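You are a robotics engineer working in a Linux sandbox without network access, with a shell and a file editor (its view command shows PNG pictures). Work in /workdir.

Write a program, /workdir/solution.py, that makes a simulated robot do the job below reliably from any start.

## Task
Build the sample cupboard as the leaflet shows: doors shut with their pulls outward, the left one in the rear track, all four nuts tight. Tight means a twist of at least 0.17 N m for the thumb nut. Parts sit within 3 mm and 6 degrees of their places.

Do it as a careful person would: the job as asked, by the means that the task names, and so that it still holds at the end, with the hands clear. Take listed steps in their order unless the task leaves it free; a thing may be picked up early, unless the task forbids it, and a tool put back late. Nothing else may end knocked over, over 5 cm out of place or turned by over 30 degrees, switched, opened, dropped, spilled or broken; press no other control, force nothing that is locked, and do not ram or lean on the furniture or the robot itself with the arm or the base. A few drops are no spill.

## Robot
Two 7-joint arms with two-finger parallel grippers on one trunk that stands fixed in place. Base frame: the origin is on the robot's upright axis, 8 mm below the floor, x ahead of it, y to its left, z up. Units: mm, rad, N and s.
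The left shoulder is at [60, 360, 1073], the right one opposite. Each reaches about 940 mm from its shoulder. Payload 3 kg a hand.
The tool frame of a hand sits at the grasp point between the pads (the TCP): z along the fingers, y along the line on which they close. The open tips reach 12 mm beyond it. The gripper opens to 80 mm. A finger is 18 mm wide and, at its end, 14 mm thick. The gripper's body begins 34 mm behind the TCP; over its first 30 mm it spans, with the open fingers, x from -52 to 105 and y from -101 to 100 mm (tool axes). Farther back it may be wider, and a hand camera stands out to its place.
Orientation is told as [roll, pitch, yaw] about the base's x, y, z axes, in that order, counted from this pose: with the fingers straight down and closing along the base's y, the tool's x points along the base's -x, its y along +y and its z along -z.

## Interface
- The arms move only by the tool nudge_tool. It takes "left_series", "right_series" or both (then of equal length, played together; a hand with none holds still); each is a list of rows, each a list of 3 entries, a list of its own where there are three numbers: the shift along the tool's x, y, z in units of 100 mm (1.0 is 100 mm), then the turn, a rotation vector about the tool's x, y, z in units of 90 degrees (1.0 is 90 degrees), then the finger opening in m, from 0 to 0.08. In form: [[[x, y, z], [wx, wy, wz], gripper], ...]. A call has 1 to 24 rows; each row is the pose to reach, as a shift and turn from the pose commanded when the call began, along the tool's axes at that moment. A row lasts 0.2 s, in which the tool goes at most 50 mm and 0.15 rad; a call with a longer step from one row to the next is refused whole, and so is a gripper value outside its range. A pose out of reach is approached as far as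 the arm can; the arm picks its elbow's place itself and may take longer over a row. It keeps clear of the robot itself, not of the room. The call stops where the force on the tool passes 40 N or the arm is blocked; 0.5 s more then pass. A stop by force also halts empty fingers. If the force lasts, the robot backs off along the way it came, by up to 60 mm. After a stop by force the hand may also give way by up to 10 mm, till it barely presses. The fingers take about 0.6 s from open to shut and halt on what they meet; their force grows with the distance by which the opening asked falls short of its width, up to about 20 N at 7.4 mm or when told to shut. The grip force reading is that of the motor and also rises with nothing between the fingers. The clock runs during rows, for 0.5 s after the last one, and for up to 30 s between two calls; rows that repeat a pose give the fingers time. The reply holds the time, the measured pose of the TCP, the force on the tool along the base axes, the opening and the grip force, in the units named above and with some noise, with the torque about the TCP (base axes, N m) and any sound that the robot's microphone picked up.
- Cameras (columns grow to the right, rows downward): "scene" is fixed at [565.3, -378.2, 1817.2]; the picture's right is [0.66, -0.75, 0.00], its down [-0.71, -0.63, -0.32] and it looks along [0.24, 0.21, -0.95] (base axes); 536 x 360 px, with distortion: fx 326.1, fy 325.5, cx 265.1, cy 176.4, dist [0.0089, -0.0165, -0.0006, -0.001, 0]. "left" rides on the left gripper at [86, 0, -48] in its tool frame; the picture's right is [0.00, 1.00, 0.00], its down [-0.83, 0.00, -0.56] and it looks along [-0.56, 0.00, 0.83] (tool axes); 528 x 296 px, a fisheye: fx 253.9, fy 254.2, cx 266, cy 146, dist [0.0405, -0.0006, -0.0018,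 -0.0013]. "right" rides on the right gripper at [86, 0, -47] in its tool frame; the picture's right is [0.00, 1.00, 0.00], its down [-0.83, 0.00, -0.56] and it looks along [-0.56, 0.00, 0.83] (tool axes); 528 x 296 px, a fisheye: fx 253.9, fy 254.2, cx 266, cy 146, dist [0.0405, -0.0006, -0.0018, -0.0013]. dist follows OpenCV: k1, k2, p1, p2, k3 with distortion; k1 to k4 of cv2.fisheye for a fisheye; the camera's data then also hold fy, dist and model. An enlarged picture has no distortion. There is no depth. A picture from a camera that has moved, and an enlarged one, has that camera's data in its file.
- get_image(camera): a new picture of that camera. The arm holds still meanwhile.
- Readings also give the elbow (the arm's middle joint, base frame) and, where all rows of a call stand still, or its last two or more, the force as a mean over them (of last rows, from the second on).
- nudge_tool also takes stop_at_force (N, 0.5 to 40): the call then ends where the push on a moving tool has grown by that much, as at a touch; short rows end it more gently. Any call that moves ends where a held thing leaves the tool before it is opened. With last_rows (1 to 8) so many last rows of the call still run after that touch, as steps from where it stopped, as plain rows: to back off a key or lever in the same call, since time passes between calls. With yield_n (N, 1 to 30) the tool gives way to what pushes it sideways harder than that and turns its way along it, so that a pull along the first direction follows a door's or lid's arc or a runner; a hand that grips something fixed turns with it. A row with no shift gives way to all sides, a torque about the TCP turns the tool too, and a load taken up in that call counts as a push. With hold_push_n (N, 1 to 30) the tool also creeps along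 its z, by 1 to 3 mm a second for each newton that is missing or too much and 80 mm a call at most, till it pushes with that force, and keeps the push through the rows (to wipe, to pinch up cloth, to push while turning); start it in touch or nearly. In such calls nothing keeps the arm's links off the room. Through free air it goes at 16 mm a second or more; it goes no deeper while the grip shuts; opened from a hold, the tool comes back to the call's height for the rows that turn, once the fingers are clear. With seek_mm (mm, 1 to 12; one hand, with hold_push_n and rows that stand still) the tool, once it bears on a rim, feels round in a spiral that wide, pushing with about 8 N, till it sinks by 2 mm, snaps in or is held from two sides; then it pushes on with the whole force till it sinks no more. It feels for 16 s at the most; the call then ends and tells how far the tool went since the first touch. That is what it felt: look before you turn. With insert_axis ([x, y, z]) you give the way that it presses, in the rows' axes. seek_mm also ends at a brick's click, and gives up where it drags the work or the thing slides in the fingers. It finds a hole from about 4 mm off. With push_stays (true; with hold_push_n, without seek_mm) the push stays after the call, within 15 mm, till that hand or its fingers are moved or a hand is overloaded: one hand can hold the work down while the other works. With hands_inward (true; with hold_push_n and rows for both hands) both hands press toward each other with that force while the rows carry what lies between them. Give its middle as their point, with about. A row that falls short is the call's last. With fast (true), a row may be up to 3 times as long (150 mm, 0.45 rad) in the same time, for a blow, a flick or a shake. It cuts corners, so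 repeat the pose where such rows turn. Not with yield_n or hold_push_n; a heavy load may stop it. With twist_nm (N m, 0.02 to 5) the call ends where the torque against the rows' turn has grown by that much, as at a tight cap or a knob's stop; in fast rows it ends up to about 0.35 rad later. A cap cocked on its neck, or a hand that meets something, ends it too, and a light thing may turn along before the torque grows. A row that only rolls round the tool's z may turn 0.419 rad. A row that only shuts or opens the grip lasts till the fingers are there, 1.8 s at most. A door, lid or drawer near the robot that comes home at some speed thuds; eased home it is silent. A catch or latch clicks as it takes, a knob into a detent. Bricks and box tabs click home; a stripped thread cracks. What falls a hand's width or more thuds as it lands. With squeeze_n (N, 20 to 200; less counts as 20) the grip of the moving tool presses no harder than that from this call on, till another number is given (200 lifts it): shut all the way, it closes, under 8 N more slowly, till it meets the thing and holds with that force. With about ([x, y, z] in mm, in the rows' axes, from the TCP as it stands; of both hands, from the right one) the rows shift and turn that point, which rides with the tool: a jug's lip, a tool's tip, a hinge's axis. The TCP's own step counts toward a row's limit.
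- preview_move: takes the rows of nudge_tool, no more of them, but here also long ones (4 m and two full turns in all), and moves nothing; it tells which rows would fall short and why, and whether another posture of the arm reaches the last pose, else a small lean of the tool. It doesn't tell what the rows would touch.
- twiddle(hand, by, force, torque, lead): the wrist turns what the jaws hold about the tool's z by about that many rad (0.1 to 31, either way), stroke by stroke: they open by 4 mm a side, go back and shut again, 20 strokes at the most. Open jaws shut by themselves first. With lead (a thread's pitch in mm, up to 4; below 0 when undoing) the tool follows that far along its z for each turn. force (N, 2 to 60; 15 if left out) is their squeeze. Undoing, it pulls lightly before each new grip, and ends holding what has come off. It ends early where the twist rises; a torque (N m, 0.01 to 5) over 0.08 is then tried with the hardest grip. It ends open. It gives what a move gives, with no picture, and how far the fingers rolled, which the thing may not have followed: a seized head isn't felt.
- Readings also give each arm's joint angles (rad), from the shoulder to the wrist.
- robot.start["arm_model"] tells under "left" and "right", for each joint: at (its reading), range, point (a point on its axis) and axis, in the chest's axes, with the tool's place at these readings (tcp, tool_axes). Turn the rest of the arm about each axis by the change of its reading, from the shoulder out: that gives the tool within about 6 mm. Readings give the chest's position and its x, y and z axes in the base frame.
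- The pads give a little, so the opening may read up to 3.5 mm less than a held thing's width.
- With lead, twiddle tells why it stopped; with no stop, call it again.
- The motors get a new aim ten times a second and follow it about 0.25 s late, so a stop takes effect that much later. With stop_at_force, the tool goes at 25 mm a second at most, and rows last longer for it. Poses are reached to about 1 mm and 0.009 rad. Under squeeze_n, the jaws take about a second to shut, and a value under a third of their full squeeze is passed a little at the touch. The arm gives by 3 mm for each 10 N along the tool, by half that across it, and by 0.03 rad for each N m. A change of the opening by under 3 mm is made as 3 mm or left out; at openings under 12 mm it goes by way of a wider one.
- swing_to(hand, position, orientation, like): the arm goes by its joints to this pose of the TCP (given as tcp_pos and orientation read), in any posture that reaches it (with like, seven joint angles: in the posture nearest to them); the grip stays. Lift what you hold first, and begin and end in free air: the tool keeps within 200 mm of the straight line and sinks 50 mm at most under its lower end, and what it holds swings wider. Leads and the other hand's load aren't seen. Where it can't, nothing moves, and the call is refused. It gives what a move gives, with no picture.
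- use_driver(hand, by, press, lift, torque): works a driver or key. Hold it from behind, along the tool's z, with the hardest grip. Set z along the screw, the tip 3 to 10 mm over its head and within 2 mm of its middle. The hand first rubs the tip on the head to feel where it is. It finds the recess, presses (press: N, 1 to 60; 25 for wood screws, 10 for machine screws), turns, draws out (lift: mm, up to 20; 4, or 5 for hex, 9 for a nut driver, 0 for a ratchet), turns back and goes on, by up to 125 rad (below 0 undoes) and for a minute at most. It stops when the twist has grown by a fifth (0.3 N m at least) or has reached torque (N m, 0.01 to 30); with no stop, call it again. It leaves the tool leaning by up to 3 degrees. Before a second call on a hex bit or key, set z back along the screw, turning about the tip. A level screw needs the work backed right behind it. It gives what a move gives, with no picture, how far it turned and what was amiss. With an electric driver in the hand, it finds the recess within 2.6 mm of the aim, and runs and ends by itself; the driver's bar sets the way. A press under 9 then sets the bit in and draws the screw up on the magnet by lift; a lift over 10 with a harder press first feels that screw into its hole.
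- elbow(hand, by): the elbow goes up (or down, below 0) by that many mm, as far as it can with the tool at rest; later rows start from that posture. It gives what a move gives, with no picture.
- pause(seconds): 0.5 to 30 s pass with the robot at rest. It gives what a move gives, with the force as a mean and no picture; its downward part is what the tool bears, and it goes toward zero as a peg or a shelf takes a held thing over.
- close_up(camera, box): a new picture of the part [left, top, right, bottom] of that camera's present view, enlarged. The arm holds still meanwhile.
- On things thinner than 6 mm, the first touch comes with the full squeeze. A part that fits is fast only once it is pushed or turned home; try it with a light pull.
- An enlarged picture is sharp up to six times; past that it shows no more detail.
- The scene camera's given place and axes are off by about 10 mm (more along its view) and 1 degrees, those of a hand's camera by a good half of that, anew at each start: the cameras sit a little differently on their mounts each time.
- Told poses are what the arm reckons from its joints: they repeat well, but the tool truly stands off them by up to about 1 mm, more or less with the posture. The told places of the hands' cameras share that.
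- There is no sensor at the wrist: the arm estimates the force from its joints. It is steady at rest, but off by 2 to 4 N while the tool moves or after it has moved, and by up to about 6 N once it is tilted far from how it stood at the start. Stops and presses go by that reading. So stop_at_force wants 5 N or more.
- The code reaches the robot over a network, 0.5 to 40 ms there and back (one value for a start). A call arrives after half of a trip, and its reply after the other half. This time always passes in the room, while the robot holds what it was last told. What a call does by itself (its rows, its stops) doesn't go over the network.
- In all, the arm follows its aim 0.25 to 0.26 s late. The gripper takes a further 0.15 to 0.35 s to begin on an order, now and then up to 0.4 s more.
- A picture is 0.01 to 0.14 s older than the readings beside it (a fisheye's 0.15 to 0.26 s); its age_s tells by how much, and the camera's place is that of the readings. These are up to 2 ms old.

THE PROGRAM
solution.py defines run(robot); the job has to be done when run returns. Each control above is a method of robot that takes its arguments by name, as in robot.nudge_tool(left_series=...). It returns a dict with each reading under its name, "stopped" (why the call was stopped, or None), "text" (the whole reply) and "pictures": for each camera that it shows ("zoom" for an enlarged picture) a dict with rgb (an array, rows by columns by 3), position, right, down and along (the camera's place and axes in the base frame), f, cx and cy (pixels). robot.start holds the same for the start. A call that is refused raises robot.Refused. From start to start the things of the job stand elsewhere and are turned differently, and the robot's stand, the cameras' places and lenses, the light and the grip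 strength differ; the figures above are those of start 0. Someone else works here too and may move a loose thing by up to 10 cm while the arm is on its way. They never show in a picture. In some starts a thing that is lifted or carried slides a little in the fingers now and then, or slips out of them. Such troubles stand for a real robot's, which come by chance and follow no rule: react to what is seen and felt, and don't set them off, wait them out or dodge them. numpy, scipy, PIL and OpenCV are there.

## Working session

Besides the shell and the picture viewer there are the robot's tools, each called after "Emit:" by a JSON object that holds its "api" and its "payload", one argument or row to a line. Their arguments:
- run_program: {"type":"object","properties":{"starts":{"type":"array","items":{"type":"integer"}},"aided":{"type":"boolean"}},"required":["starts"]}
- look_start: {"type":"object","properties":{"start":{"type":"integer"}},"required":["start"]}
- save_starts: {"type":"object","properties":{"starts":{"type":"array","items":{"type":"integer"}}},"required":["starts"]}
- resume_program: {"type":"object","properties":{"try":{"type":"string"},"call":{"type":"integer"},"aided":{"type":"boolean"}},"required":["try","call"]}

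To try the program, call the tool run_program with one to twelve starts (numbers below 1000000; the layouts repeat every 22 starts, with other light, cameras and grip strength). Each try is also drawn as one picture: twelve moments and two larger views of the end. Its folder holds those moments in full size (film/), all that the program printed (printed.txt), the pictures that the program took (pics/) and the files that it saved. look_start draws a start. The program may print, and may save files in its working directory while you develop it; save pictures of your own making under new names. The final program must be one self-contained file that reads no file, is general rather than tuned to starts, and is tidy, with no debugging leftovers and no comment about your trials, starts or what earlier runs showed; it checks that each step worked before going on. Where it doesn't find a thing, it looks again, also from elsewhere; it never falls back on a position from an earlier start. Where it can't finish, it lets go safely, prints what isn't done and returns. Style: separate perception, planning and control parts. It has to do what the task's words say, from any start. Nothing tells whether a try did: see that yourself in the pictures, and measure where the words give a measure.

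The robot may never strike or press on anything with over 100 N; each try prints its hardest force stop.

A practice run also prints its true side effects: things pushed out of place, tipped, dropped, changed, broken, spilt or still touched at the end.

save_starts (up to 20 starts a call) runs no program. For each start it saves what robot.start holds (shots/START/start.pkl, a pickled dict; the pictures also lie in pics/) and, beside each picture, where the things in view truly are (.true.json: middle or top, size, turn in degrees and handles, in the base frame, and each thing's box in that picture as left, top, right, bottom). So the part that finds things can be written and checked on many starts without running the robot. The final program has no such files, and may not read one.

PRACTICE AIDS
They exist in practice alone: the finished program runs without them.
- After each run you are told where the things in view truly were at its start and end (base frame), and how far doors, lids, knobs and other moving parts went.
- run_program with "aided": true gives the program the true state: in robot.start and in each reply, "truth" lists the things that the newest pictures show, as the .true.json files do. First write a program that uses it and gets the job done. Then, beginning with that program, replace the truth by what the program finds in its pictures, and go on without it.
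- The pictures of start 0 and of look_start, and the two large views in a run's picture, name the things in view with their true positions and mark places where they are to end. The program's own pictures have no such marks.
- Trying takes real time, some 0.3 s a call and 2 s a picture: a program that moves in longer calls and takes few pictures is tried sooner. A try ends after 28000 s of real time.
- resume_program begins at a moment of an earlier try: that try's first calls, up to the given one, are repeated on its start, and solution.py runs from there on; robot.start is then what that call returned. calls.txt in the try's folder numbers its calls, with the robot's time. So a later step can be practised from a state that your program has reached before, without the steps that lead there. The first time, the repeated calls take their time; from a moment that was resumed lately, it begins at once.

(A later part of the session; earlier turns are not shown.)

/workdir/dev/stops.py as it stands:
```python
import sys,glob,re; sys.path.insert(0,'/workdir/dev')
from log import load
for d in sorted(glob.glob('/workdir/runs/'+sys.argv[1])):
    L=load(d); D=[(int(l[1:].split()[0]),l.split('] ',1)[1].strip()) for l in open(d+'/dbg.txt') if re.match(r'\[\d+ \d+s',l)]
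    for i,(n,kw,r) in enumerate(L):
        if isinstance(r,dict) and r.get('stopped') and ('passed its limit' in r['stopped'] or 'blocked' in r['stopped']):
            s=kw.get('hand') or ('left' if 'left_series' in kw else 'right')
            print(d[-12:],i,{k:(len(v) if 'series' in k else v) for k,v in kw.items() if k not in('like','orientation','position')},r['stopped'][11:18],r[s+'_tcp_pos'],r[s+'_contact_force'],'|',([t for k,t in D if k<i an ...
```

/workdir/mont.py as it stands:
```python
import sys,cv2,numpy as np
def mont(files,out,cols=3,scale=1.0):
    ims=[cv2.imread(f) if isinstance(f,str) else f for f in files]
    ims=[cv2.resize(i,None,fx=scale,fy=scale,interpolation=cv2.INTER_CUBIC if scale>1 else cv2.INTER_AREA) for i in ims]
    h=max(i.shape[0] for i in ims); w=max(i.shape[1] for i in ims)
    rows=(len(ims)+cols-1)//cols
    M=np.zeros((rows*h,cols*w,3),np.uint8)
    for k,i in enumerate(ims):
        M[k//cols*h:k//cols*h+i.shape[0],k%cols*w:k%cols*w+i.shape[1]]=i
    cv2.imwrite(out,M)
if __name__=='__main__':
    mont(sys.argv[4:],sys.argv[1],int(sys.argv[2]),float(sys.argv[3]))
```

Emit:
{"api": "run_program", "payload": {
  "starts": [166,167,168,169,170,171,172,173,174,175,176,177],
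  "aided": true
}}

```text
start 166: the program ran to its end; ended at 1898 s after 1313 calls; force stops 0; side effects: none; picture: runs/032_start166/film.png
truly, at the start (base frame, mm): cupboard base middle [721.0, -90.0, 815.0], turned -100.0 degrees; corner post middle [598.0, -340.0, 807.0], turned -88.0 degrees; corner post middle [658.0, -337.0, 807.0], turned -88.0 degrees; corner post middle [718.0, -335.0, 807.0], turned -88.0 degrees; corner post middle [778.0, -332.0, 807.0], turned -88.0 degrees; back panel middle [848.0, 212.0, 804.0], turned -106.0 degrees; side panel middle [701.0, 172.0, 804.0], turned -106.0 degrees; sliding door middle [747.0, 306.0, 802.0], turned -106.0 degrees; side panel middle [761.0, 154.0, 804.0], turned -106.0 degrees; sliding door middle [806.0, 289.0, 802.0], turned -106.0 degrees; divider panel middle [661.0, 236.0, 773.0], turned -106.0 degrees; lipped shelf middle [864.0, -72.0, 742.0], turned -102.0 degrees; cupboard top middle [663.0, -515.0, 763.0], turned 162.0 degrees; thumb nut middle [625.0, 34.0, 738.0], turned -117.0 degrees; thumb nut middle [591.0, -27.0, 738.0], turned 56.0 degrees; thumb nut middle [606.0, -84.0, 738.0], turned 177.0 degrees
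truly, at the end (base frame, mm): cupboard base middle [615.0, -65.0, 815.0], turned -105.0 degrees; corner post middle [632.0, -209.0, 811.0], turned -15.0 degrees; corner post middle [527.0, -181.0, 811.0], turned -14.0 degrees; corner post middle [598.0, 80.0, 811.0], turned -15.0 degrees; corner post middle [704.0, 51.0, 811.0], turned 73.0 degrees; back panel middle [668.0, -79.0, 811.0], turned -105.0 degrees; side panel middle [649.0, 60.0, 811.0], turned -15.0 degrees; sliding door middle [583.0, 4.0, 811.0], turned -105.0 degrees; side panel middle [581.0, -189.0, 811.0], turned 165.0 degrees; sliding door middle [541.0, -104.0, 811.0], turned 75.0 degrees; divider panel middle [615.0, -65.0, 780.0], turned 165.0 degrees; lipped shelf middle [616.0, -65.0, 827.0], turned -105.0 degrees; cupboard top middle [616.0, -64.0, 895.0], turned -105.0 degrees; thumb nut middle [633.0, -210.0, 894.0], turned 88.0 degrees; thumb nut middle [598.0, 80.0, 894.0], turned 72.0 degrees; thumb nut middle [527.0, -181.0, 894.0], turned -33.0 degrees
The cupboard is built.

start 167: the program ran to its end; ended at 1959 s after 1353 calls; force stops 0; side effects: none; picture: runs/032_start167/film.png
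truly, at the start (base frame, mm): cupboard base middle [620.0, -87.0, 820.0], turned -88.0 degrees; corner post middle [534.0, -288.0, 812.0], turned -86.0 degrees; corner post middle [594.0, -283.0, 812.0], turned -86.0 degrees; corner post middle [654.0, -279.0, 812.0], turned -86.0 degrees; corner post middle [714.0, -274.0, 812.0], turned -86.0 degrees; back panel middle [706.0, 224.0, 809.0], turned -95.0 degrees; side panel middle [570.0, 155.0, 809.0], turned -95.0 degrees; sliding door middle [588.0, 296.0, 807.0], turned -95.0 degrees; side panel middle [632.0, 150.0, 809.0], turned -95.0 degrees; sliding door middle [649.0, 291.0, 807.0], turned -95.0 degrees; divider panel middle [518.0, 209.0, 778.0], turned -95.0 degrees; lipped shelf middle [747.0, -70.0, 747.0], turned -88.0 degrees; cupboard top middle [646.0, -479.0, 768.0], turned 165.0 degrees; thumb nut middle [464.0, -8.0, 743.0], turned 180.0 degrees; thumb nut middle [472.0, -56.0, 743.0], turned -6.0 degrees; thumb nut middle [462.0, -109.0, 743.0], turned 26.0 degrees
truly, at the end (base frame, mm): cupboard base middle [508.0, -74.0, 820.0], turned -96.0 degrees; corner post middle [548.0, -215.0, 816.0], turned -97.0 degrees; corner post middle [577.0, 54.0, 816.0], turned -6.0 degrees; corner post middle [439.0, -202.0, 816.0], turned -6.0 degrees; corner post middle [468.0, 66.0, 816.0], turned -97.0 degrees; back panel middle [563.0, -80.0, 816.0], turned -96.0 degrees; side panel middle [522.0, 54.0, 816.0], turned -6.0 degrees; sliding door middle [441.0, -124.0, 816.0], turned 84.0 degrees; side panel middle [494.0, -202.0, 816.0], turned 174.0 degrees; sliding door middle [465.0, -13.0, 816.0], turned -96.0 degrees; divider panel middle [506.0, -74.0, 785.0], turned 174.0 degrees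; lipped shelf middle [509.0, -76.0, 832.0], turned -96.0 degrees; cupboard top middle [507.0, -74.0, 900.0], turned -96.0 degrees; thumb nut middle [577.0, 54.0, 899.0], turned 150.0 degrees; thumb nut middle [468.0, 66.0, 899.0], turned -120.0 degrees; thumb nut middle [439.0, -203.0, 899.0], turned 99.0 degrees
The cupboard is built.

start 168: the program ran to its end; ended at 2102 s after 1379 calls; force stops 0; side effects: none; picture: runs/032_start168/film.png
truly, at the start (base frame, mm): cupboard base middle [525.0, 20.0, 817.0], turned -82.0 degrees; corner post middle [464.0, -191.0, 809.0], turned -89.0 degrees; corner post middle [524.0, -189.0, 809.0], turned -89.0 degrees; corner post middle [584.0, -188.0, 809.0], turned -89.0 degrees; corner post middle [644.0, -186.0, 809.0], turned -89.0 degrees; back panel middle [577.0, 361.0, 806.0], turned -89.0 degrees; side panel middle [448.0, 279.0, 806.0], turned -89.0 degrees; sliding door middle [452.0, 421.0, 804.0], turned -89.0 degrees; side panel middle [510.0, 280.0, 806.0], turned -89.0 degrees; sliding door middle [514.0, 422.0, 804.0], turned -89.0 degrees; divider panel middle [392.0, 329.0, 775.0], turned -89.0 degrees; lipped shelf middle [669.0, 22.0, 744.0], turned -79.0 degrees; cupboard top middle [716.0, -347.0, 765.0], turned -151.0 degrees; thumb nut middle [372.0, 53.0, 740.0], turned 132.0 degrees; thumb nut middle [386.0, -23.0, 740.0], turned 88.0 degrees; thumb nut middle [386.0, -77.0, 740.0], turned -102.0 degrees
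truly, at the end (base frame, mm): cupboard base middle [428.0, 26.0, 817.0], turned -82.0 degrees; corner post middle [354.0, 152.0, 813.0], turned 8.0 degrees; corner post middle [502.0, -100.0, 813.0], turned -81.0 degrees; corner post middle [393.0, -116.0, 813.0], turned -81.0 degrees; corner post middle [463.0, 167.0, 813.0], turned 8.0 degrees; back panel middle [482.0, 34.0, 813.0], turned -82.0 degrees; side panel middle [409.0, 153.0, 813.0], turned 8.0 degrees; sliding door middle [376.0, -39.0, 813.0], turned 98.0 degrees; side panel middle [446.0, -102.0, 813.0], turned -172.0 degrees; sliding door middle [371.0, 76.0, 813.0], turned -81.0 degrees; divider panel middle [427.0, 25.0, 782.0], turned -172.0 degrees; lipped shelf middle [429.0, 26.0, 829.0], turned -82.0 degrees; cupboard top middle [428.0, 26.0, 897.0], turned -82.0 degrees; thumb nut middle [354.0, 151.0, 896.0], turned 38.0 degrees; thumb nut middle [502.0, -100.0, 896.0], turned -30.0 degrees; thumb nut middle [393.0, -116.0, 896.0], turned -149.0 degrees
The cupboard is built.

start 169: the program ran to its end; ended at 1889 s after 1334 calls; force stops 0; side effects: none; picture: runs/032_start169/film.png
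truly, at the start (base frame, mm): cupboard base middle [635.0, -122.0, 819.0], turned -96.0 degrees; corner post middle [468.0, -352.0, 811.0], turned -102.0 degrees; corner post middle [527.0, -364.0, 811.0], turned -102.0 degrees; corner post middle [586.0, -376.0, 811.0], turned -102.0 degrees; corner post middle [645.0, -388.0, 811.0], turned -102.0 degrees; back panel middle [747.0, 180.0, 808.0], turned -118.0 degrees; side panel middle [595.0, 171.0, 808.0], turned -118.0 degrees; sliding door middle [667.0, 293.0, 806.0], turned -118.0 degrees; side panel middle [650.0, 141.0, 808.0], turned -118.0 degrees; sliding door middle [722.0, 264.0, 806.0], turned -118.0 degrees; divider panel middle [569.0, 241.0, 777.0], turned -118.0 degrees; lipped shelf middle [762.0, -146.0, 746.0], turned -96.0 degrees; cupboard top middle [596.0, -509.0, 767.0], turned 174.0 degrees; thumb nut middle [531.0, -13.0, 742.0], turned -62.0 degrees; thumb nut middle [470.0, -117.0, 742.0], turned 158.0 degrees; thumb nut middle [441.0, -184.0, 742.0], turned -65.0 degrees
truly, at the end (base frame, mm): cupboard base middle [514.0, -69.0, 819.0], turned -97.0 degrees; corner post middle [552.0, -210.0, 815.0], turned -6.0 degrees; corner post middle [586.0, 58.0, 815.0], turned -8.0 degrees; corner post middle [477.0, 72.0, 815.0], turned -8.0 degrees; corner post middle [442.0, -196.0, 815.0], turned -8.0 degrees; back panel middle [569.0, -75.0, 815.0], turned -97.0 degrees; side panel middle [530.0, 59.0, 815.0], turned -7.0 degrees; sliding door middle [447.0, -117.0, 815.0], turned 83.0 degrees; side panel middle [498.0, -197.0, 815.0], turned 173.0 degrees; sliding door middle [473.0, -6.0, 815.0], turned -97.0 degrees; divider panel middle [513.0, -69.0, 784.0], turned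 173.0 degrees; lipped shelf middle [514.0, -69.0, 831.0], turned -98.0 degrees; cupboard top middle [515.0, -69.0, 899.0], turned -97.0 degrees; thumb nut middle [552.0, -210.0, 898.0], turned 173.0 degrees; thumb nut middle [477.0, 72.0, 898.0], turned 137.0 degrees; thumb nut middle [443.0, -196.0, 898.0], turned -178.0 degrees
The cupboard is built.

start 170: the program ran to its end; ended at 603 s after 417 calls; force stops 2, the hardest at 40 N; side effects: none; picture: runs/032_start170/film.png
truly, at the start (base frame, mm): cupboard base middle [665.0, -191.0, 818.0], turned -100.0 degrees; corner post middle [560.0, -439.0, 810.0], turned -95.0 degrees; corner post middle [619.0, -445.0, 810.0], turned -95.0 degrees; corner post middle [679.0, -450.0, 810.0], turned -95.0 degrees; corner post middle [739.0, -455.0, 810.0], turned -95.0 degrees; back panel middle [873.0, 81.0, 807.0], turned -112.0 degrees; side panel middle [723.0, 55.0, 807.0], turned -112.0 degrees; sliding door middle [781.0, 185.0, 805.0], turned -112.0 degrees; side panel middle [781.0, 32.0, 807.0], turned -112.0 degrees; sliding door middle [839.0, 162.0, 805.0], turned -112.0 degrees; divider panel middle [689.0, 122.0, 776.0], turned -112.0 degrees; lipped shelf middle [798.0, -277.0, 745.0], turned 81.0 degrees; cupboard top middle [594.0, -617.0, 766.0], turned -175.0 degrees; thumb nut middle [580.0, 0.0, 741.0], turned -65.0 degrees; thumb nut middle [552.0, -132.0, 741.0], turned -149.0 degrees; thumb nut middle [527.0, -206.0, 741.0], turned -115.0 degrees
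truly, at the end (base frame, mm): cupboard base middle [640.0, -180.0, 818.0], turned -101.0 degrees; corner post middle [610.0, -37.0, 814.0], turned -10.0 degrees; corner post middle [560.0, -303.0, 814.0], turned -11.0 degrees; corner post middle [669.0, -323.0, 814.0], turned -10.0 degrees; corner post middle [719.0, -57.0, 814.0], turned -11.0 degrees; back panel middle [873.0, 81.0, 807.0], turned -112.0 degrees; side panel middle [723.0, 55.0, 807.0], turned -112.0 degrees; sliding door middle [781.0, 185.0, 805.0], turned -112.0 degrees; side panel middle [781.0, 32.0, 807.0], turned -112.0 degrees; sliding door middle [839.0, 162.0, 805.0], turned -112.0 degrees; divider panel middle [689.0, 122.0, 776.0], turned -112.0 degrees; lipped shelf middle [798.0, -277.0, 745.0], turned 81.0 degrees; cupboard top middle [594.0, -617.0, 766.0], turned -175.0 degrees; thumb nut middle [609.0, 198.0, 741.0], turned -79.0 degrees; thumb nut middle [597.0, 139.0, 741.0], turned -116.0 degrees; thumb nut middle [783.0, -538.0, 741.0], turned 5.0 degrees
Stopped, as no arm can bring the back panel to its place. Not done: back panel, left side panel, right side panel, divider, shelf, left door, right door, top, rear left nut, rear right nut, front left nut, front right nut.

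start 171: the program ran to its end; ended at 1934 s after 1336 calls; force stops 0; side effects: none; picture: runs/032_start171/film.png
truly, at the start (base frame, mm): cupboard base middle [552.0, 71.0, 821.0], turned -76.0 degrees; corner post middle [462.0, -159.0, 813.0], turned -75.0 degrees; corner post middle [520.0, -143.0, 813.0], turned -75.0 degrees; corner post middle [578.0, -127.0, 813.0], turned -75.0 degrees; corner post middle [636.0, -111.0, 813.0], turned -75.0 degrees; back panel middle [567.0, 432.0, 810.0], turned -86.0 degrees; side panel middle [442.0, 344.0, 810.0], turned -86.0 degrees; sliding door middle [440.0, 486.0, 808.0], turned -86.0 degrees; side panel middle [504.0, 348.0, 810.0], turned -86.0 degrees; sliding door middle [502.0, 490.0, 808.0], turned -86.0 degrees; divider panel middle [384.0, 391.0, 779.0], turned -86.0 degrees; lipped shelf middle [726.0, 96.0, 748.0], turned -73.0 degrees; cupboard top middle [654.0, -243.0, 769.0], turned -159.0 degrees; thumb nut middle [426.0, 60.0, 744.0], turned -142.0 degrees; thumb nut middle [387.0, 128.0, 744.0], turned 11.0 degrees; thumb nut middle [430.0, 0.0, 744.0], turned 95.0 degrees
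truly, at the end (base frame, mm): cupboard base middle [501.0, 63.0, 821.0], turned -77.0 degrees; corner post middle [586.0, -56.0, 817.0], turned -79.0 degrees; corner post middle [479.0, -81.0, 817.0], turned -76.0 degrees; corner post middle [417.0, 182.0, 817.0], turned -167.0 degrees; back panel middle [555.0, 76.0, 817.0], turned -76.0 degrees; side panel middle [471.0, 188.0, 817.0], turned 13.0 degrees; sliding door middle [455.0, -7.0, 817.0], turned 103.0 degrees; side panel middle [531.0, -62.0, 817.0], turned -167.0 degrees; sliding door middle [440.0, 108.0, 817.0], turned -77.0 degrees; divider panel middle [501.0, 63.0, 786.0], turned -167.0 degrees; lipped shelf middle [503.0, 64.0, 833.0], turned -77.0 degrees; cupboard top middle [502.0, 63.0, 901.0], turned -77.0 degrees; thumb nut middle [586.0, -56.0, 900.0], turned -143.0 degrees; thumb nut middle [479.0, -81.0, 900.0], turned -90.0 degrees; thumb nut middle [417.0, 181.0, 900.0], turned 102.0 degrees; thumb nut middle [524.0, 207.0, 900.0], turned 147.0 degrees
The cupboard is built.

start 172: the program ran to its end; ended at 1975 s after 1354 calls; force stops 0; side effects: none; picture: runs/032_start172/film.png
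truly, at the start (base frame, mm): cupboard base middle [738.0, 65.0, 823.0], turned -86.0 degrees; corner post middle [692.0, -136.0, 816.0], turned -85.0 degrees; corner post middle [751.0, -131.0, 816.0], turned -85.0 degrees; corner post middle [811.0, -125.0, 816.0], turned -85.0 degrees; corner post middle [871.0, -120.0, 816.0], turned -85.0 degrees; back panel middle [831.0, 437.0, 813.0], turned -78.0 degrees; side panel middle [721.0, 332.0, 813.0], turned -78.0 degrees; sliding door middle [697.0, 472.0, 811.0], turned -78.0 degrees; side panel middle [781.0, 345.0, 813.0], turned -78.0 degrees; sliding door middle [758.0, 485.0, 811.0], turned -78.0 degrees; divider panel middle [656.0, 369.0, 782.0], turned -78.0 degrees; lipped shelf middle [877.0, 65.0, 751.0], turned -84.0 degrees; cupboard top middle [738.0, -307.0, 772.0], turned 179.0 degrees; thumb nut middle [594.0, 66.0, 747.0], turned 92.0 degrees; thumb nut middle [576.0, -37.0, 747.0], turned -79.0 degrees; thumb nut middle [631.0, -68.0, 747.0], turned -75.0 degrees
truly, at the end (base frame, mm): cupboard base middle [613.0, 58.0, 823.0], turned -86.0 degrees; corner post middle [658.0, 197.0, 820.0], turned 4.0 degrees; corner post middle [548.0, 188.0, 820.0], turned 5.0 degrees; corner post middle [568.0, -81.0, 820.0], turned 4.0 degrees; corner post middle [677.0, -73.0, 820.0], turned 5.0 degrees; back panel middle [667.0, 62.0, 820.0], turned -86.0 degrees; side panel middle [622.0, -72.0, 820.0], turned -176.0 degrees; sliding door middle [560.0, 110.0, 820.0], turned -86.0 degrees; side panel middle [603.0, 186.0, 820.0], turned 5.0 degrees; sliding door middle [556.0, -4.0, 820.0], turned 94.0 degrees; divider panel middle [610.0, 58.0, 789.0], turned -176.0 degrees; lipped shelf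 middle [613.0, 56.0, 836.0], turned -86.0 degrees; cupboard top middle [613.0, 58.0, 904.0], turned -86.0 degrees; thumb nut middle [568.0, -81.0, 903.0], turned 81.0 degrees; thumb nut middle [677.0, -73.0, 903.0], turned -92.0 degrees; thumb nut middle [658.0, 196.0, 903.0], turned -138.0 degrees
The cupboard is built.

start 173: the program ran to its end; ended at 1919 s after 1324 calls; force stops 0; side effects: none; picture: runs/032_start173/film.png
truly, at the start (base frame, mm): cupboard base middle [622.0, 18.0, 830.0], turned -92.0 degrees; corner post middle [514.0, -237.0, 822.0], turned -89.0 degrees; corner post middle [574.0, -236.0, 822.0], turned -89.0 degrees; corner post middle [634.0, -235.0, 822.0], turned -89.0 degrees; corner post middle [694.0, -234.0, 822.0], turned -89.0 degrees; back panel middle [667.0, 331.0, 819.0], turned -98.0 degrees; side panel middle [527.0, 270.0, 819.0], turned -98.0 degrees; sliding door middle [553.0, 410.0, 817.0], turned -98.0 degrees; side panel middle [588.0, 262.0, 819.0], turned -98.0 degrees; sliding door middle [614.0, 401.0, 817.0], turned -98.0 degrees; divider panel middle [478.0, 328.0, 788.0], turned -98.0 degrees; lipped shelf middle [768.0, 25.0, 757.0], turned -87.0 degrees; cupboard top middle [726.0, -401.0, 778.0], turned 179.0 degrees; thumb nut middle [475.0, 127.0, 753.0], turned 38.0 degrees; thumb nut middle [478.0, 15.0, 753.0], turned -128.0 degrees; thumb nut middle [475.0, -56.0, 753.0], turned 145.0 degrees
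truly, at the end (base frame, mm): cupboard base middle [524.0, 15.0, 830.0], turned -92.0 degrees; corner post middle [464.0, -118.0, 826.0], turned -2.0 degrees; corner post middle [574.0, -122.0, 826.0], turned -92.0 degrees; corner post middle [584.0, 148.0, 826.0], turned -2.0 degrees; corner post middle [474.0, 152.0, 826.0], turned -2.0 degrees; back panel middle [579.0, 14.0, 826.0], turned -92.0 degrees; side panel middle [528.0, 144.0, 826.0], turned -2.0 degrees; sliding door middle [461.0, -40.0, 826.0], turned 88.0 degrees; side panel middle [518.0, -114.0, 826.0], turned 178.0 degrees; sliding door middle [477.0, 75.0, 826.0], turned -92.0 degrees; divider panel middle [523.0, 15.0, 795.0], turned 178.0 degrees; lipped shelf middle [525.0, 14.0, 842.0], turned -92.0 degrees; cupboard top middle [525.0, 14.0, 910.0], turned -92.0 degrees; thumb nut middle [474.0, 152.0, 909.0], turned 128.0 degrees; thumb nut middle [584.0, 148.0, 909.0], turned 121.0 degrees; thumb nut middle [464.0, -118.0, 909.0], turned 84.0 degrees
The cupboard is built.

start 174: the program ran to its end; ended at 2004 s after 1341 calls; force stops 0; side effects: none; picture: runs/032_start174/film.png
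truly, at the start (base frame, mm): cupboard base middle [691.0, 77.0, 822.0], turned -88.0 degrees; corner post middle [632.0, -149.0, 814.0], turned -89.0 degrees; corner post middle [692.0, -149.0, 814.0], turned -89.0 degrees; corner post middle [752.0, -148.0, 814.0], turned -89.0 degrees; corner post middle [812.0, -147.0, 814.0], turned -89.0 degrees; back panel middle [789.0, 378.0, 811.0], turned -96.0 degrees; side panel middle [652.0, 312.0, 811.0], turned -96.0 degrees; sliding door middle [673.0, 453.0, 809.0], turned -96.0 degrees; side panel middle [713.0, 306.0, 811.0], turned -96.0 degrees; sliding door middle [734.0, 446.0, 809.0], turned -96.0 degrees; divider panel middle [601.0, 368.0, 780.0], turned -96.0 degrees; lipped shelf middle [827.0, 80.0, 749.0], turned -91.0 degrees; cupboard top middle [716.0, -319.0, 770.0], turned 154.0 degrees; thumb nut middle [572.0, 185.0, 745.0], turned -89.0 degrees; thumb nut middle [579.0, 79.0, 745.0], turned -76.0 degrees; thumb nut middle [571.0, -43.0, 745.0], turned -1.0 degrees
truly, at the end (base frame, mm): cupboard base middle [578.0, 79.0, 822.0], turned -88.0 degrees; corner post middle [518.0, 213.0, 818.0], turned -89.0 degrees; corner post middle [629.0, 215.0, 818.0], turned 4.0 degrees; corner post middle [637.0, -55.0, 818.0], turned 2.0 degrees; corner post middle [527.0, -58.0, 818.0], turned -179.0 degrees; back panel middle [633.0, 80.0, 818.0], turned -88.0 degrees; side panel middle [573.0, 208.0, 818.0], turned 1.0 degrees; sliding door middle [527.0, 135.0, 818.0], turned -88.0 degrees; side panel middle [582.0, -51.0, 818.0], turned -178.0 degrees; sliding door middle [518.0, 20.0, 818.0], turned 92.0 degrees; divider panel middle [577.0, 79.0, 787.0], turned -178.0 degrees; lipped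 shelf middle [577.0, 78.0, 834.0], turned -88.0 degrees; cupboard top middle [578.0, 79.0, 902.0], turned -88.0 degrees; thumb nut middle [629.0, 216.0, 901.0], turned -18.0 degrees; thumb nut middle [519.0, 212.0, 901.0], turned -131.0 degrees; thumb nut middle [527.0, -57.0, 901.0], turned 77.0 degrees
The cupboard is built.

start 175: the program ran to its end; ended at 1939 s after 1332 calls; force stops 0; side effects: none; picture: runs/032_start175/film.png
truly, at the start (base frame, mm): cupboard base middle [637.0, 64.0, 830.0], turned -86.0 degrees; corner post middle [541.0, -141.0, 823.0], turned -94.0 degrees; corner post middle [601.0, -146.0, 823.0], turned -94.0 degrees; corner post middle [661.0, -151.0, 823.0], turned -94.0 degrees; corner post middle [721.0, -155.0, 823.0], turned -94.0 degrees; back panel middle [762.0, 441.0, 819.0], turned -85.0 degrees; side panel middle [640.0, 350.0, 819.0], turned -85.0 degrees; sliding door middle [633.0, 492.0, 818.0], turned -85.0 degrees; side panel middle [702.0, 356.0, 819.0], turned -85.0 degrees; sliding door middle [695.0, 498.0, 818.0], turned -85.0 degrees; divider panel middle [580.0, 395.0, 789.0], turned -85.0 degrees; lipped shelf middle [775.0, 167.0, 758.0], turned -88.0 degrees; cupboard top middle [728.0, -321.0, 779.0], turned -169.0 degrees; thumb nut middle [459.0, 218.0, 754.0], turned -168.0 degrees; thumb nut middle [504.0, 159.0, 754.0], turned -43.0 degrees; thumb nut middle [526.0, 4.0, 754.0], turned 24.0 degrees
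truly, at the end (base frame, mm): cupboard base middle [515.0, 77.0, 830.0], turned -86.0 degrees; corner post middle [450.0, 208.0, 827.0], turned 4.0 degrees; corner post middle [469.0, -62.0, 827.0], turned -86.0 degrees; corner post middle [560.0, 216.0, 827.0], turned 4.0 degrees; corner post middle [579.0, -54.0, 827.0], turned -87.0 degrees; back panel middle [570.0, 81.0, 826.0], turned -86.0 degrees; side panel middle [505.0, 206.0, 826.0], turned 4.0 degrees; sliding door middle [462.0, 131.0, 827.0], turned -86.0 degrees; side panel middle [523.0, -52.0, 826.0], turned -176.0 degrees; sliding door middle [458.0, 16.0, 827.0], turned 94.0 degrees; divider panel middle [514.0, 77.0, 796.0], turned -176.0 degrees; lipped shelf middle [516.0, 78.0, 842.0], turned -86.0 degrees; cupboard top middle [514.0, 77.0, 911.0], turned -86.0 degrees; thumb nut middle [469.0, -61.0, 910.0], turned 124.0 degrees; thumb nut middle [579.0, -54.0, 910.0], turned -58.0 degrees; thumb nut middle [451.0, 208.0, 910.0], turned -41.0 degrees
The cupboard is built.

start 176: the program ran to its end; ended at 543 s after 373 calls; force stops 0; side effects: none; picture: runs/032_start176/film.png
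truly, at the start (base frame, mm): cupboard base middle [741.0, -80.0, 832.0], turned 90.0 degrees; corner post middle [648.0, -310.0, 825.0], turned -84.0 degrees; corner post middle [708.0, -303.0, 825.0], turned -84.0 degrees; corner post middle [767.0, -297.0, 825.0], turned -84.0 degrees; corner post middle [827.0, -290.0, 825.0], turned -84.0 degrees; back panel middle [886.0, 240.0, 821.0], turned -94.0 degrees; side panel middle [751.0, 169.0, 821.0], turned -94.0 degrees; sliding door middle [766.0, 310.0, 820.0], turned -94.0 degrees; side panel middle [813.0, 165.0, 821.0], turned -94.0 degrees; sliding door middle [828.0, 306.0, 820.0], turned -94.0 degrees; divider panel middle [698.0, 223.0, 791.0], turned -94.0 degrees; lipped shelf middle [905.0, -84.0, 760.0], turned -96.0 degrees; cupboard top middle [792.0, -472.0, 781.0], turned 179.0 degrees; thumb nut middle [612.0, 65.0, 756.0], turned 121.0 degrees; thumb nut middle [632.0, -10.0, 756.0], turned -81.0 degrees; thumb nut middle [606.0, -98.0, 756.0], turned -122.0 degrees
truly, at the end (base frame, mm): cupboard base middle [631.0, -55.0, 832.0], turned 86.0 degrees; corner post middle [651.0, -35.0, 791.0], turned 50.0 degrees; corner post middle [708.0, -303.0, 825.0], turned -84.0 degrees; corner post middle [695.0, 76.0, 829.0], turned 86.0 degrees; corner post middle [827.0, -290.0, 825.0], turned -84.0 degrees; back panel middle [886.0, 240.0, 821.0], turned -94.0 degrees; side panel middle [751.0, 169.0, 821.0], turned -94.0 degrees; sliding door middle [766.0, 310.0, 820.0], turned -94.0 degrees; side panel middle [813.0, 165.0, 821.0], turned -94.0 degrees; sliding door middle [828.0, 306.0, 820.0], turned -94.0 degrees; divider panel middle [698.0, 223.0, 791.0], turned -94.0 degrees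; lipped shelf middle [799.0, -95.0, 760.0], turned -94.0 degrees; cupboard top middle [792.0, -472.0, 781.0], turned 179.0 degrees; thumb nut middle [602.0, 351.0, 756.0], turned 117.0 degrees; thumb nut middle [601.0, 292.0, 756.0], turned 11.0 degrees; thumb nut middle [597.0, 231.0, 756.0], turned -79.0 degrees
Stopped, as no arm can bring the rear left post to its place. Not done: rear left post, rear right post, front left post, back panel, left side panel, right side panel, divider, shelf, left door, right door, top, rear left nut, rear right nut, front left nut, front right nut.

start 177: the program ran to its end; ended at 1942 s after 1325 calls; force stops 0; side effects: none; picture: runs/032_start177/film.png
truly, at the start (base frame, mm): cupboard base middle [700.0, -54.0, 823.0], turned -91.0 degrees; corner post middle [563.0, -280.0, 815.0], turned -98.0 degrees; corner post middle [623.0, -288.0, 815.0], turned -98.0 degrees; corner post middle [682.0, -296.0, 815.0], turned -98.0 degrees; corner post middle [742.0, -304.0, 815.0], turned -98.0 degrees; back panel middle [815.0, 253.0, 812.0], turned -94.0 degrees; side panel middle [679.0, 184.0, 812.0], turned -94.0 degrees; sliding door middle [696.0, 325.0, 810.0], turned -94.0 degrees; side panel middle [741.0, 179.0, 812.0], turned -94.0 degrees; sliding door middle [758.0, 320.0, 810.0], turned -94.0 degrees; divider panel middle [627.0, 238.0, 781.0], turned -94.0 degrees; lipped shelf middle [843.0, -48.0, 750.0], turned -95.0 degrees; cupboard top middle [675.0, -459.0, 771.0], turned 157.0 degrees; thumb nut middle [569.0, 112.0, 746.0], turned 36.0 degrees; thumb nut middle [575.0, -45.0, 746.0], turned -94.0 degrees; thumb nut middle [541.0, -111.0, 746.0], turned 177.0 degrees
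truly, at the end (base frame, mm): cupboard base middle [588.0, -45.0, 823.0], turned -95.0 degrees; corner post middle [520.0, -175.0, 819.0], turned -5.0 degrees; corner post middle [630.0, -185.0, 819.0], turned -95.0 degrees; corner post middle [545.0, 94.0, 819.0], turned -6.0 degrees; corner post middle [655.0, 84.0, 819.0], turned -7.0 degrees; back panel middle [642.0, -51.0, 819.0], turned -95.0 degrees; side panel middle [600.0, 83.0, 819.0], turned -5.0 degrees; sliding door middle [544.0, 16.0, 819.0], turned -95.0 degrees; side panel middle [575.0, -174.0, 819.0], turned 175.0 degrees; sliding door middle [522.0, -97.0, 819.0], turned 84.0 degrees; divider panel middle [587.0, -45.0, 788.0], turned 175.0 degrees; lipped shelf middle [589.0, -47.0, 835.0], turned -95.0 degrees; cupboard top middle [588.0, -46.0, 903.0], turned -95.0 degrees; thumb nut middle [520.0, -175.0, 902.0], turned 17.0 degrees; thumb nut middle [630.0, -185.0, 902.0], turned -25.0 degrees; thumb nut middle [655.0, 84.0, 902.0], turned -158.0 degrees
The cupboard is built.
```

```bash
cd /workdir && for s in 166 167 168 169 171 172 173 174 175 177; do echo "-- $s"; W=150 dev/d 032_start$s "TROUBLE|SLIP|SHORT|found" | head -8; done; echo; W=190 dev/d 032_start170 "==|TROUBLE|SLIP|SHORT|found|aside|workplace|take base|take shelf" | head -24; python3 dev/stops.py '032*'; echo;  W=190 dev/d 032_start176 "==|TROUBLE|SLIP|SHORT|found|aside|workplace" | head -24
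```

```text
-- 166
-- 167
312 SLIP (593.3 -284.1 790.0|0.002 0.004 y4.01) (593.5 -284.7 747.6|0.001 0.003 y4.09)
312 TROUBLE the corner post slipped out of the fingers advance>fill>insert>take>move>follow><genexpr>>_drive>check_hold
324 found corner post (593.5 -284.7 747.6|0.001 0.003 y4.09) (593.7 -283.8 747.2|0.003 0.001 y3.35)
-- 168
263 SLIP (431.0 37.5 941.4|0.001 0.003 y65.78) (583.6 -188.1 745.2|0.006 0.001 y1.06)
263 TROUBLE the corner post slipped out of the fingers advance>fill>insert>present>go><genexpr>>try_to_go>travel>follow><genexpr>>_drive>check_hold
284 found corner post (431.0 37.5 745.2|0.006 0.001 y1.06) (458.0 -1.8 748.4|-0.001 -0.008 y55.70)
-- 169
-- 171
99 TROUBLE the thumb nut isn't where it was advance>make_room>put_aside>shift>take>grasp>measure
118 found thumb nut (426.0 60.4 735.9|0.000 -0.000 y0.00) (365.4 75.0 738.0|0.000 -0.000 y0.00)
-- 172
83 TROUBLE the thumb nut isn't between the fingers advance>make_room>put_aside>shift>take>grasp
109 found thumb nut (575.6 -38.3 740.9|-0.000 -0.000 y0.00) (567.3 -113.0 740.1|-0.000 0.000 y0.00)
-- 173
-- 174
1160 TROUBLE the thumb nut isn't where it was advance>fill>insert>take>grasp>measure
1176 found thumb nut (604.4 -393.0 738.3|-0.000 0.000 y-88.47) (535.0 -446.0 738.2|0.000 0.000 y-0.00)
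-- 175
-- 177
126 TROUBLE the thumb nut isn't between the fingers advance>make_room>put_aside>shift>take>grasp
139 found thumb nut (568.1 112.2 738.3|0.000 -0.000 y-0.00) (544.6 46.0 739.5|-0.000 0.000 y0.00)

81 aside (550.8 -131.3 733.9|0.000 -0.000 y0.00) (595.2 140.8 733.5|0.000 0.000 y31.32)
106 aside (578.2 0.8 733.8|-0.000 -0.000 y-0.00) (608.8 199.2 733.5|0.000 0.000 y-13.68)
122 aside (525.9 -205.1 733.9|0.000 -0.000 y-0.00) (782.4 -539.1 733.5|0.000 0.000 y121.32)
146 aside (492.0 -324.3 733.8|-0.000 -0.000 y-0.00) (819.3 -486.1 733.5|0.000 0.000 y166.32)
167 workplace (664.7 -190.2 734.2|0.000 -0.000 y-99.67) (572.7 -148.4 734.2|0.000 0.000 y-103.68)
172 take base right 0.2 (0.0 0.4 30.0|0.000 0.149 y90.00) 0
185 == front right post
236 == rear right post
281 == rear left post
334 == front left post
381 TROUBLE no arm can bring the back panel to its place advance>fill>plan
385 TROUBLE no arm can bring the back panel to its place advance>fill>plan
389 TROUBLE no arm can bring the back panel to its place advance>fill>plan
393 TROUBLE no arm can bring the back panel to its place advance>fill>plan
397 TROUBLE no arm can bring the back panel to its place advance>fill>plan
401 TROUBLE no arm can bring the back panel to its place advance>fill>plan
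405 TROUBLE no arm can bring the back panel to its place advance>fill>plan
409 TROUBLE no arm can bring the back panel to its place advance>fill>plan
032_start170 144 {'right_series': 3} row 1 ( [784.0, -537.8, 747.6] [-0.1, -0.4, 1.4] | take thumb nut rig | aside (492.0 -324.3 733.8|-0.000 -0.000 
032_start170 183 {'right_series': 20, 'stop_at_force': 24.0} row 8 ( [640.3, -178.7, 763.3] [-0.2, 0.4, 1.7] | take base right 0. | == front right post

99 aside (583.3 -208.4 748.3|0.000 -0.000 y-0.00) (595.8 -388.5 747.9|0.000 0.000 y-48.80)
118 aside (606.2 -98.6 747.0|-0.000 -0.000 y-0.00) (598.7 231.6 747.9|0.000 0.000 y41.20)
138 aside (629.0 -12.4 748.8|-0.000 -0.000 y-0.00) (600.2 291.6 747.9|0.000 0.000 y86.20)
154 aside (612.1 63.8 746.8|0.000 -0.000 y0.00) (601.6 351.6 747.9|0.000 0.000 y-3.80)
170 workplace (739.8 -80.1 746.7|0.000 0.000 y90.21) (627.9 -57.4 746.7|0.000 0.000 y86.20)
192 aside (901.3 -85.6 746.8|0.000 0.001 y-96.35) (795.0 -93.2 747.9|0.000 0.000 y-93.72)
212 == front right post
253 == rear right post
269 SLIP (585.9 82.4 957.9|-0.002 0.002 y86.29) (645.9 -310.2 759.1|0.005 0.002 y6.26)
284 TROUBLE the corner post isn't in the cupboard advance>finish>check
320 found corner post (584.4 82.4 762.4|0.000 0.000 y86.10) (587.1 2.4 776.8|0.884 -0.421 y177.20)
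320 == rear right post
332 SLIP (588.0 1.9 937.4|0.886 -0.418 y-174.22) (587.2 2.4 775.7|0.887 -0.417 y-174.31)
332 TROUBLE the corner post slipped out of the fingers advance>fill>insert>present>go><genexpr>>try_to_go>travel>follow><genexpr>>_drive>check_hold
344 found corner post (587.2 2.4 775.7|0.887 -0.417 y-174.31) (593.8 7.7 794.1|0.788 -0.612 y53.77)
344 TROUBLE no arm can bring the rear left post to its place advance>fill>plan
348 TROUBLE no arm can bring the rear left post to its place advance>fill>plan
352 TROUBLE no arm can bring the rear left post to its place advance>fill>plan
356 TROUBLE no arm can bring the rear left post to its place advance>fill>plan
360 TROUBLE no arm can bring the rear left post to its place advance>fill>plan
364 TROUBLE no arm can bring the rear left post to its place advance>fill>plan
```

```bash
cd /workdir && python3 dev/calls.py 032_start170 138 146 | cut -c1-330; echo; python3 dev/calls.py 032_start170 176 186 | cut -c1-330; cat dev/calls.py dev/log.py
```

```text
138 0.0 preview {'right_series': 20} None None None None {'every row is in reach': ''}
139 182.8 nudge_t {'right_series': 20} [775.3, -527.1, 978.8] [0.002, 0.152, 1.855] [-0.8, 0.3, 0.0] 23.6 {"right joints allow a turn about the tool's z of": [4.363, -1.745]}
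140 0.0 preview {'right_series': 6} None None None None {'every row is in reach': ''}
141 184.6 nudge_t {'right_series': 6} [783.8, -537.9, 774.6] [0.0, 0.152, 1.923] [-1.1, -1.2, 0.7] 23.6 {"right joints allow a turn about the tool's z of": [4.538, -1.92]}
142 186.6 nudge_t {'right_series': 7, 'stop_at_force': 12.0} [783.3, -537.4, 750.1] [0.0, 0.152, 1.923] [-1.3, -0.5, 0.5] 23.6 {"right joints allow a turn about the tool's z of": [4.538, -1.92]}
143 188.1 nudge_t {'right_series': 5, 'stop_at_force': 6.0} [783.8, -537.6, 748.3] [-0.002, 0.152, 1.923] [-2.0, 0.2, 3.9] 23.6 {"right joints allow a turn about the tool's z of": [4.538, -1.92]}
144 189.1 nudge_t {'right_series': 3} [784.0, -537.8, 747.6] [0.0, 0.15, 1.925] [-0.1, -0.4, 1.4] 34.2 {'stopped': 'stopped in row 1 (right hand): the force on the tool passed its limit at 40 N (the readings are from after the stop); the commanded pose is now the measured one', "right joints allow a turn about the tool's z of": 
145 190.4 nudge_t {'right_series': 1} [784.0, -537.8, 747.6] [-0.002, 0.15, 1.925] [-0.2, -0.6, 1.6] 38.4 {"right joints allow a turn about the tool's z of": [4.538, -1.92], 'stops so far': '1, the hardest at 40 N'}
146 191.5 nudge_t {'right_series': 3} [783.1, -537.3, 788.9] [0.0, 0.15, 1.925] [0.0, 0.4, -0.1] 38.4 {"right joints allow a turn about the tool's z of": [4.538, -1.92], 'stops so far': '1, the hardest at 40 N'}

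176 250.3 nudge_t {'right_series': 10} [665.3, -190.4, 818.3] [-0.004, 0.152, -0.169] [-1.7, -0.5, 1.8] 36.1 {"right joints allow a turn about the tool's z of": [2.094, -4.538], 'stops so far': '1, the hardest at 40 N'}
179 252.5 nudge_t {'right_series': 1} [666.2, -189.7, 809.0] [-0.004, 0.152, -0.169] [-0.3, -0.5, 2.1] 36.1 {"right joints allow a turn about the tool's z of": [2.094, -4.538], 'stops so far': '1, the hardest at 40 N'}
180 254.9 nudge_t {'right_series': 9, 'stop_at_force': 12.0} [665.8, -190.5, 763.8] [-0.004, 0.152, -0.169] [-1.4, 0.2, 0.0] 36.1 {"right joints allow a turn about the tool's z of": [2.094, -4.538], 'stops so far': '1, the hardest at 40 N'}
181 256.6 nudge_t {'right_series': 3} [665.8, -190.4, 763.4] [-0.002, 0.152, -0.169] [-1.6, -0.5, 0.6] 14.8 {"right joints allow a turn about the tool's z of": [2.094, -4.538], 'stops so far': '1, the hardest at 40 N'}
182 257.4 nudge_t {'right_series': 1} [665.8, -190.4, 763.4] [-0.002, 0.152, -0.169] [-1.5, -0.4, 0.5] 14.8 {"right joints allow a turn about the tool's z of": [2.094, -4.538], 'stops so far': '1, the hardest at 40 N'}
183 259.3 nudge_t {'right_series': 20, 'stop_at_force': 24.0} [640.3, -178.7, 763.3] [0.002, 0.148, -0.185] [-0.2, 0.4, 1.7] 14.8 {'stopped': 'stopped in row 8 (right hand): the force on the tool passed its limit at 40 N (the readings are from after the stop); the commanded pose is now the measured one', "right joints allow a tu
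184 260.7 nudge_t {'right_series': 3} [640.3, -178.7, 763.4] [0.002, 0.148, -0.185] [0.0, 0.4, 1.4] 27.7 {"right joints allow a turn about the tool's z of": [2.094, -4.538], 'stops so far': '2, the hardest at 40 N'}
185 261.6 nudge_t {'right_series': 2} [640.3, -179.1, 793.6] [0.0, 0.148, -0.185] [-1.2, 1.6, 1.7] 27.7 {"right joints allow a turn about the tool's z of": [2.094, -4.712], 'stops so far': '2, the hardest at 40 N'}
186 0.0 preview {'right_series': 11} None None None None {'every row is in reach': ''}
import sys; sys.path.insert(0,'/workdir/dev')
from log import load
import numpy as np
np.set_printoptions(precision=2,suppress=True,linewidth=220)
L=load('runs/'+sys.argv[1]); a,b=int(sys.argv[2]),int(sys.argv[3])
for i in range(a,min(b+1,len(L))):
    n,kw,r=L[i]
    if not isinstance(r,dict): print(i,n,'REFUSED',r); continue
    side=kw.get('hand') or kw.get('camera') or ('left' if 'left_series' in kw else 'right')
    ex={k:v for k,v in r.items() if k not in ('text','pictures','truth','clock') and not k.startswith(('left_','right_','chest')) and v is not None}
    k2={k:(len(v) if 'series' in k else v) for k,v in kw.items() if k not in('box',)}
    if n in('close_up','pause') and '-a' not in sys.argv: continue
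    print(i,'%.1f'%r.get('clock',0),n[:7],k2,*[r.get(side+'_'+k) for k in ('tcp_pos','orientation','contact_force','finger_gap')+(('joint angles','elbow') if '-j' in sys.argv else ())],ex)
    if '-t' in sys.argv: print(r['text'])
"""dev only: record every call, and load a record again"""
import pickle, glob, cv2, time, copy, os, numpy as np
class Logged:
    def __init__(s, robot):
        s._r=robot; s.Refused=robot.Refused; s.start=robot.start; s._f=open('log.pkl','wb'); s.n=0; s.clock=0; s.truth=None
        os.makedirs('v',exist_ok=True); s._put('start',{},robot.start)
    def _put(s,name,kw,r):
        if isinstance(r,dict):
            r=dict(r); r['pictures']={c:{k:v for k,v in p.items() if k!='rgb'} for c,p in r.get('pictures',{}).items()}
        pickle.dump((name,kw,r),s._f); s._f.flush()
    def __getattr__(s,name):
        if name.startswith('_'): raise AttributeError(name)
        f=getattr(s._r,name)
        def g(**kw):
            s.n+=1
            try: r=f(**kw)
            except s.Refused as e:
                s._put(name,kw,str(e)); raise
            s.clock=r.get('clock',s.clock)
            for c,p in r.get('pictures',{}).items():
                p['file']=os.path.abspath('v/%04d_%s.png'%(s.n,c)); cv2.imwrite(p['file'],np.asarray(p['rgb'],np.uint8)[:,:,::-1])
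            if r.get('truth'): s.truth=r['truth']
            s._put(name,kw,r); return r
        return g
def load(d):
    out=[]
    with open(d+'/log.pkl','rb') as f:
        while True:
            try: out.append(pickle.load(f))
            except Exception: break
    return out
```

```bash
cd /workdir && ls runs/032_start170/v | sed -n '40,70p' | tr '\n' ' '; python3 mont.py /tmp/a.png 2 1 runs/032_start170/v/0178_zoom.png $(ls runs/032_start170/v/02[01]*_zoom.png | head -3); python3 dev/stops.py '0[23]*' | cut -c1-200; grep -n "PAD_MIDDLE =\|^FLOOR\|def fingers" -A6 src/1*.py | head -50
```

```text
0209_zoom.png 0210_zoom.png 0213_zoom.png 0216_zoom.png 0222_zoom.png 0225_zoom.png 0228_zoom.png 0235_zoom.png 0236_zoom.png 0246_zoom.png 0258_zoom.png 0259_zoom.png 0263_zoom.png 0264_zoom.png 0265_zoom.png 0268_zoom.png 0274_zoom.png 0280_zoom.png 0281_zoom.png 0289_zoom.png 0301_zoom.png 0302_zoom.png 0306_zoom.png 0307_zoom.png 0308_zoom.png 0311_zoom.png 0314_zoom.png 0320_zoom.png 0323_zoom.png 0326_zoom.png 0333_zoom.png src/10_shapes.py:165:FLOOR = 15.0            # the base plate's upper face above the table
src/10_shapes.py-166-ROD_TIP = 169.0
src/10_shapes.py-167-ROD_PLACES = [(x, y) for y in (55.0, -55.0) for x in (-135.0, 135.0)]
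src/10_shapes.py-168-POST_HEIGHT = 130.0
src/10_shapes.py-169-ROOF = FLOOR + POST_HEIGHT + 10     # the top's upper face
src/10_shapes.py-170-SIGNS = (-1, 1)
src/10_shapes.py-171-
--
src/12_robot.py:6:PAD_MIDDLE = 2.5
src/12_robot.py-7-PAD_REAR = -5.3
src/12_robot.py-8-WRIST_TO_TCP = 207.0
src/12_robot.py-9-WRIST_OFFSET = 88.0
src/12_robot.py-10-ELBOW_OFFSET = 82.5
src/12_robot.py-11-UPPER_ARM_LENGTH = 316.0
src/12_robot.py-12-FOREARM_LENGTH = 384.0
--
src/12_robot.py:25:def fingers(gap):
src/12_robot.py-26-    return Shape("fingers", [block(width, (s * (gap / 2 + inner), s * (gap / 2 + outer)), z) for s in SIGNS
src/12_robot.py-27-                             for width, inner, outer, z in ((18, 0, 14, (PAD_REAR, FINGER_TIP)),
src/12_robot.py-28-                                                            (20, 7, 21, (-14, -5)), (22, 7, 27, (-34, -14)))])
src/12_robot.py-29-
src/12_robot.py-30-
src/12_robot.py-31-@cacheTraceback (most recent call last):
  File "/workdir/dev/stops.py", line 4, in <module>
    L=load(d); D=[(int(l[1:].split()[0]),l.split('] ',1)[1].strip()) for l in open(d+'/dbg.txt') if re.match(r'\[\d+ \d+s',l)]
  File "/workdir/dev/log.py", line 27, in load
    with open(d+'/log.pkl','rb') as f:
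         ~~~~^^^^^^^^^^^^^^^^^^^
FileNotFoundError: [Errno 2] No such file or directory: '/workdir/runs/025_start154/log.pkl'
```

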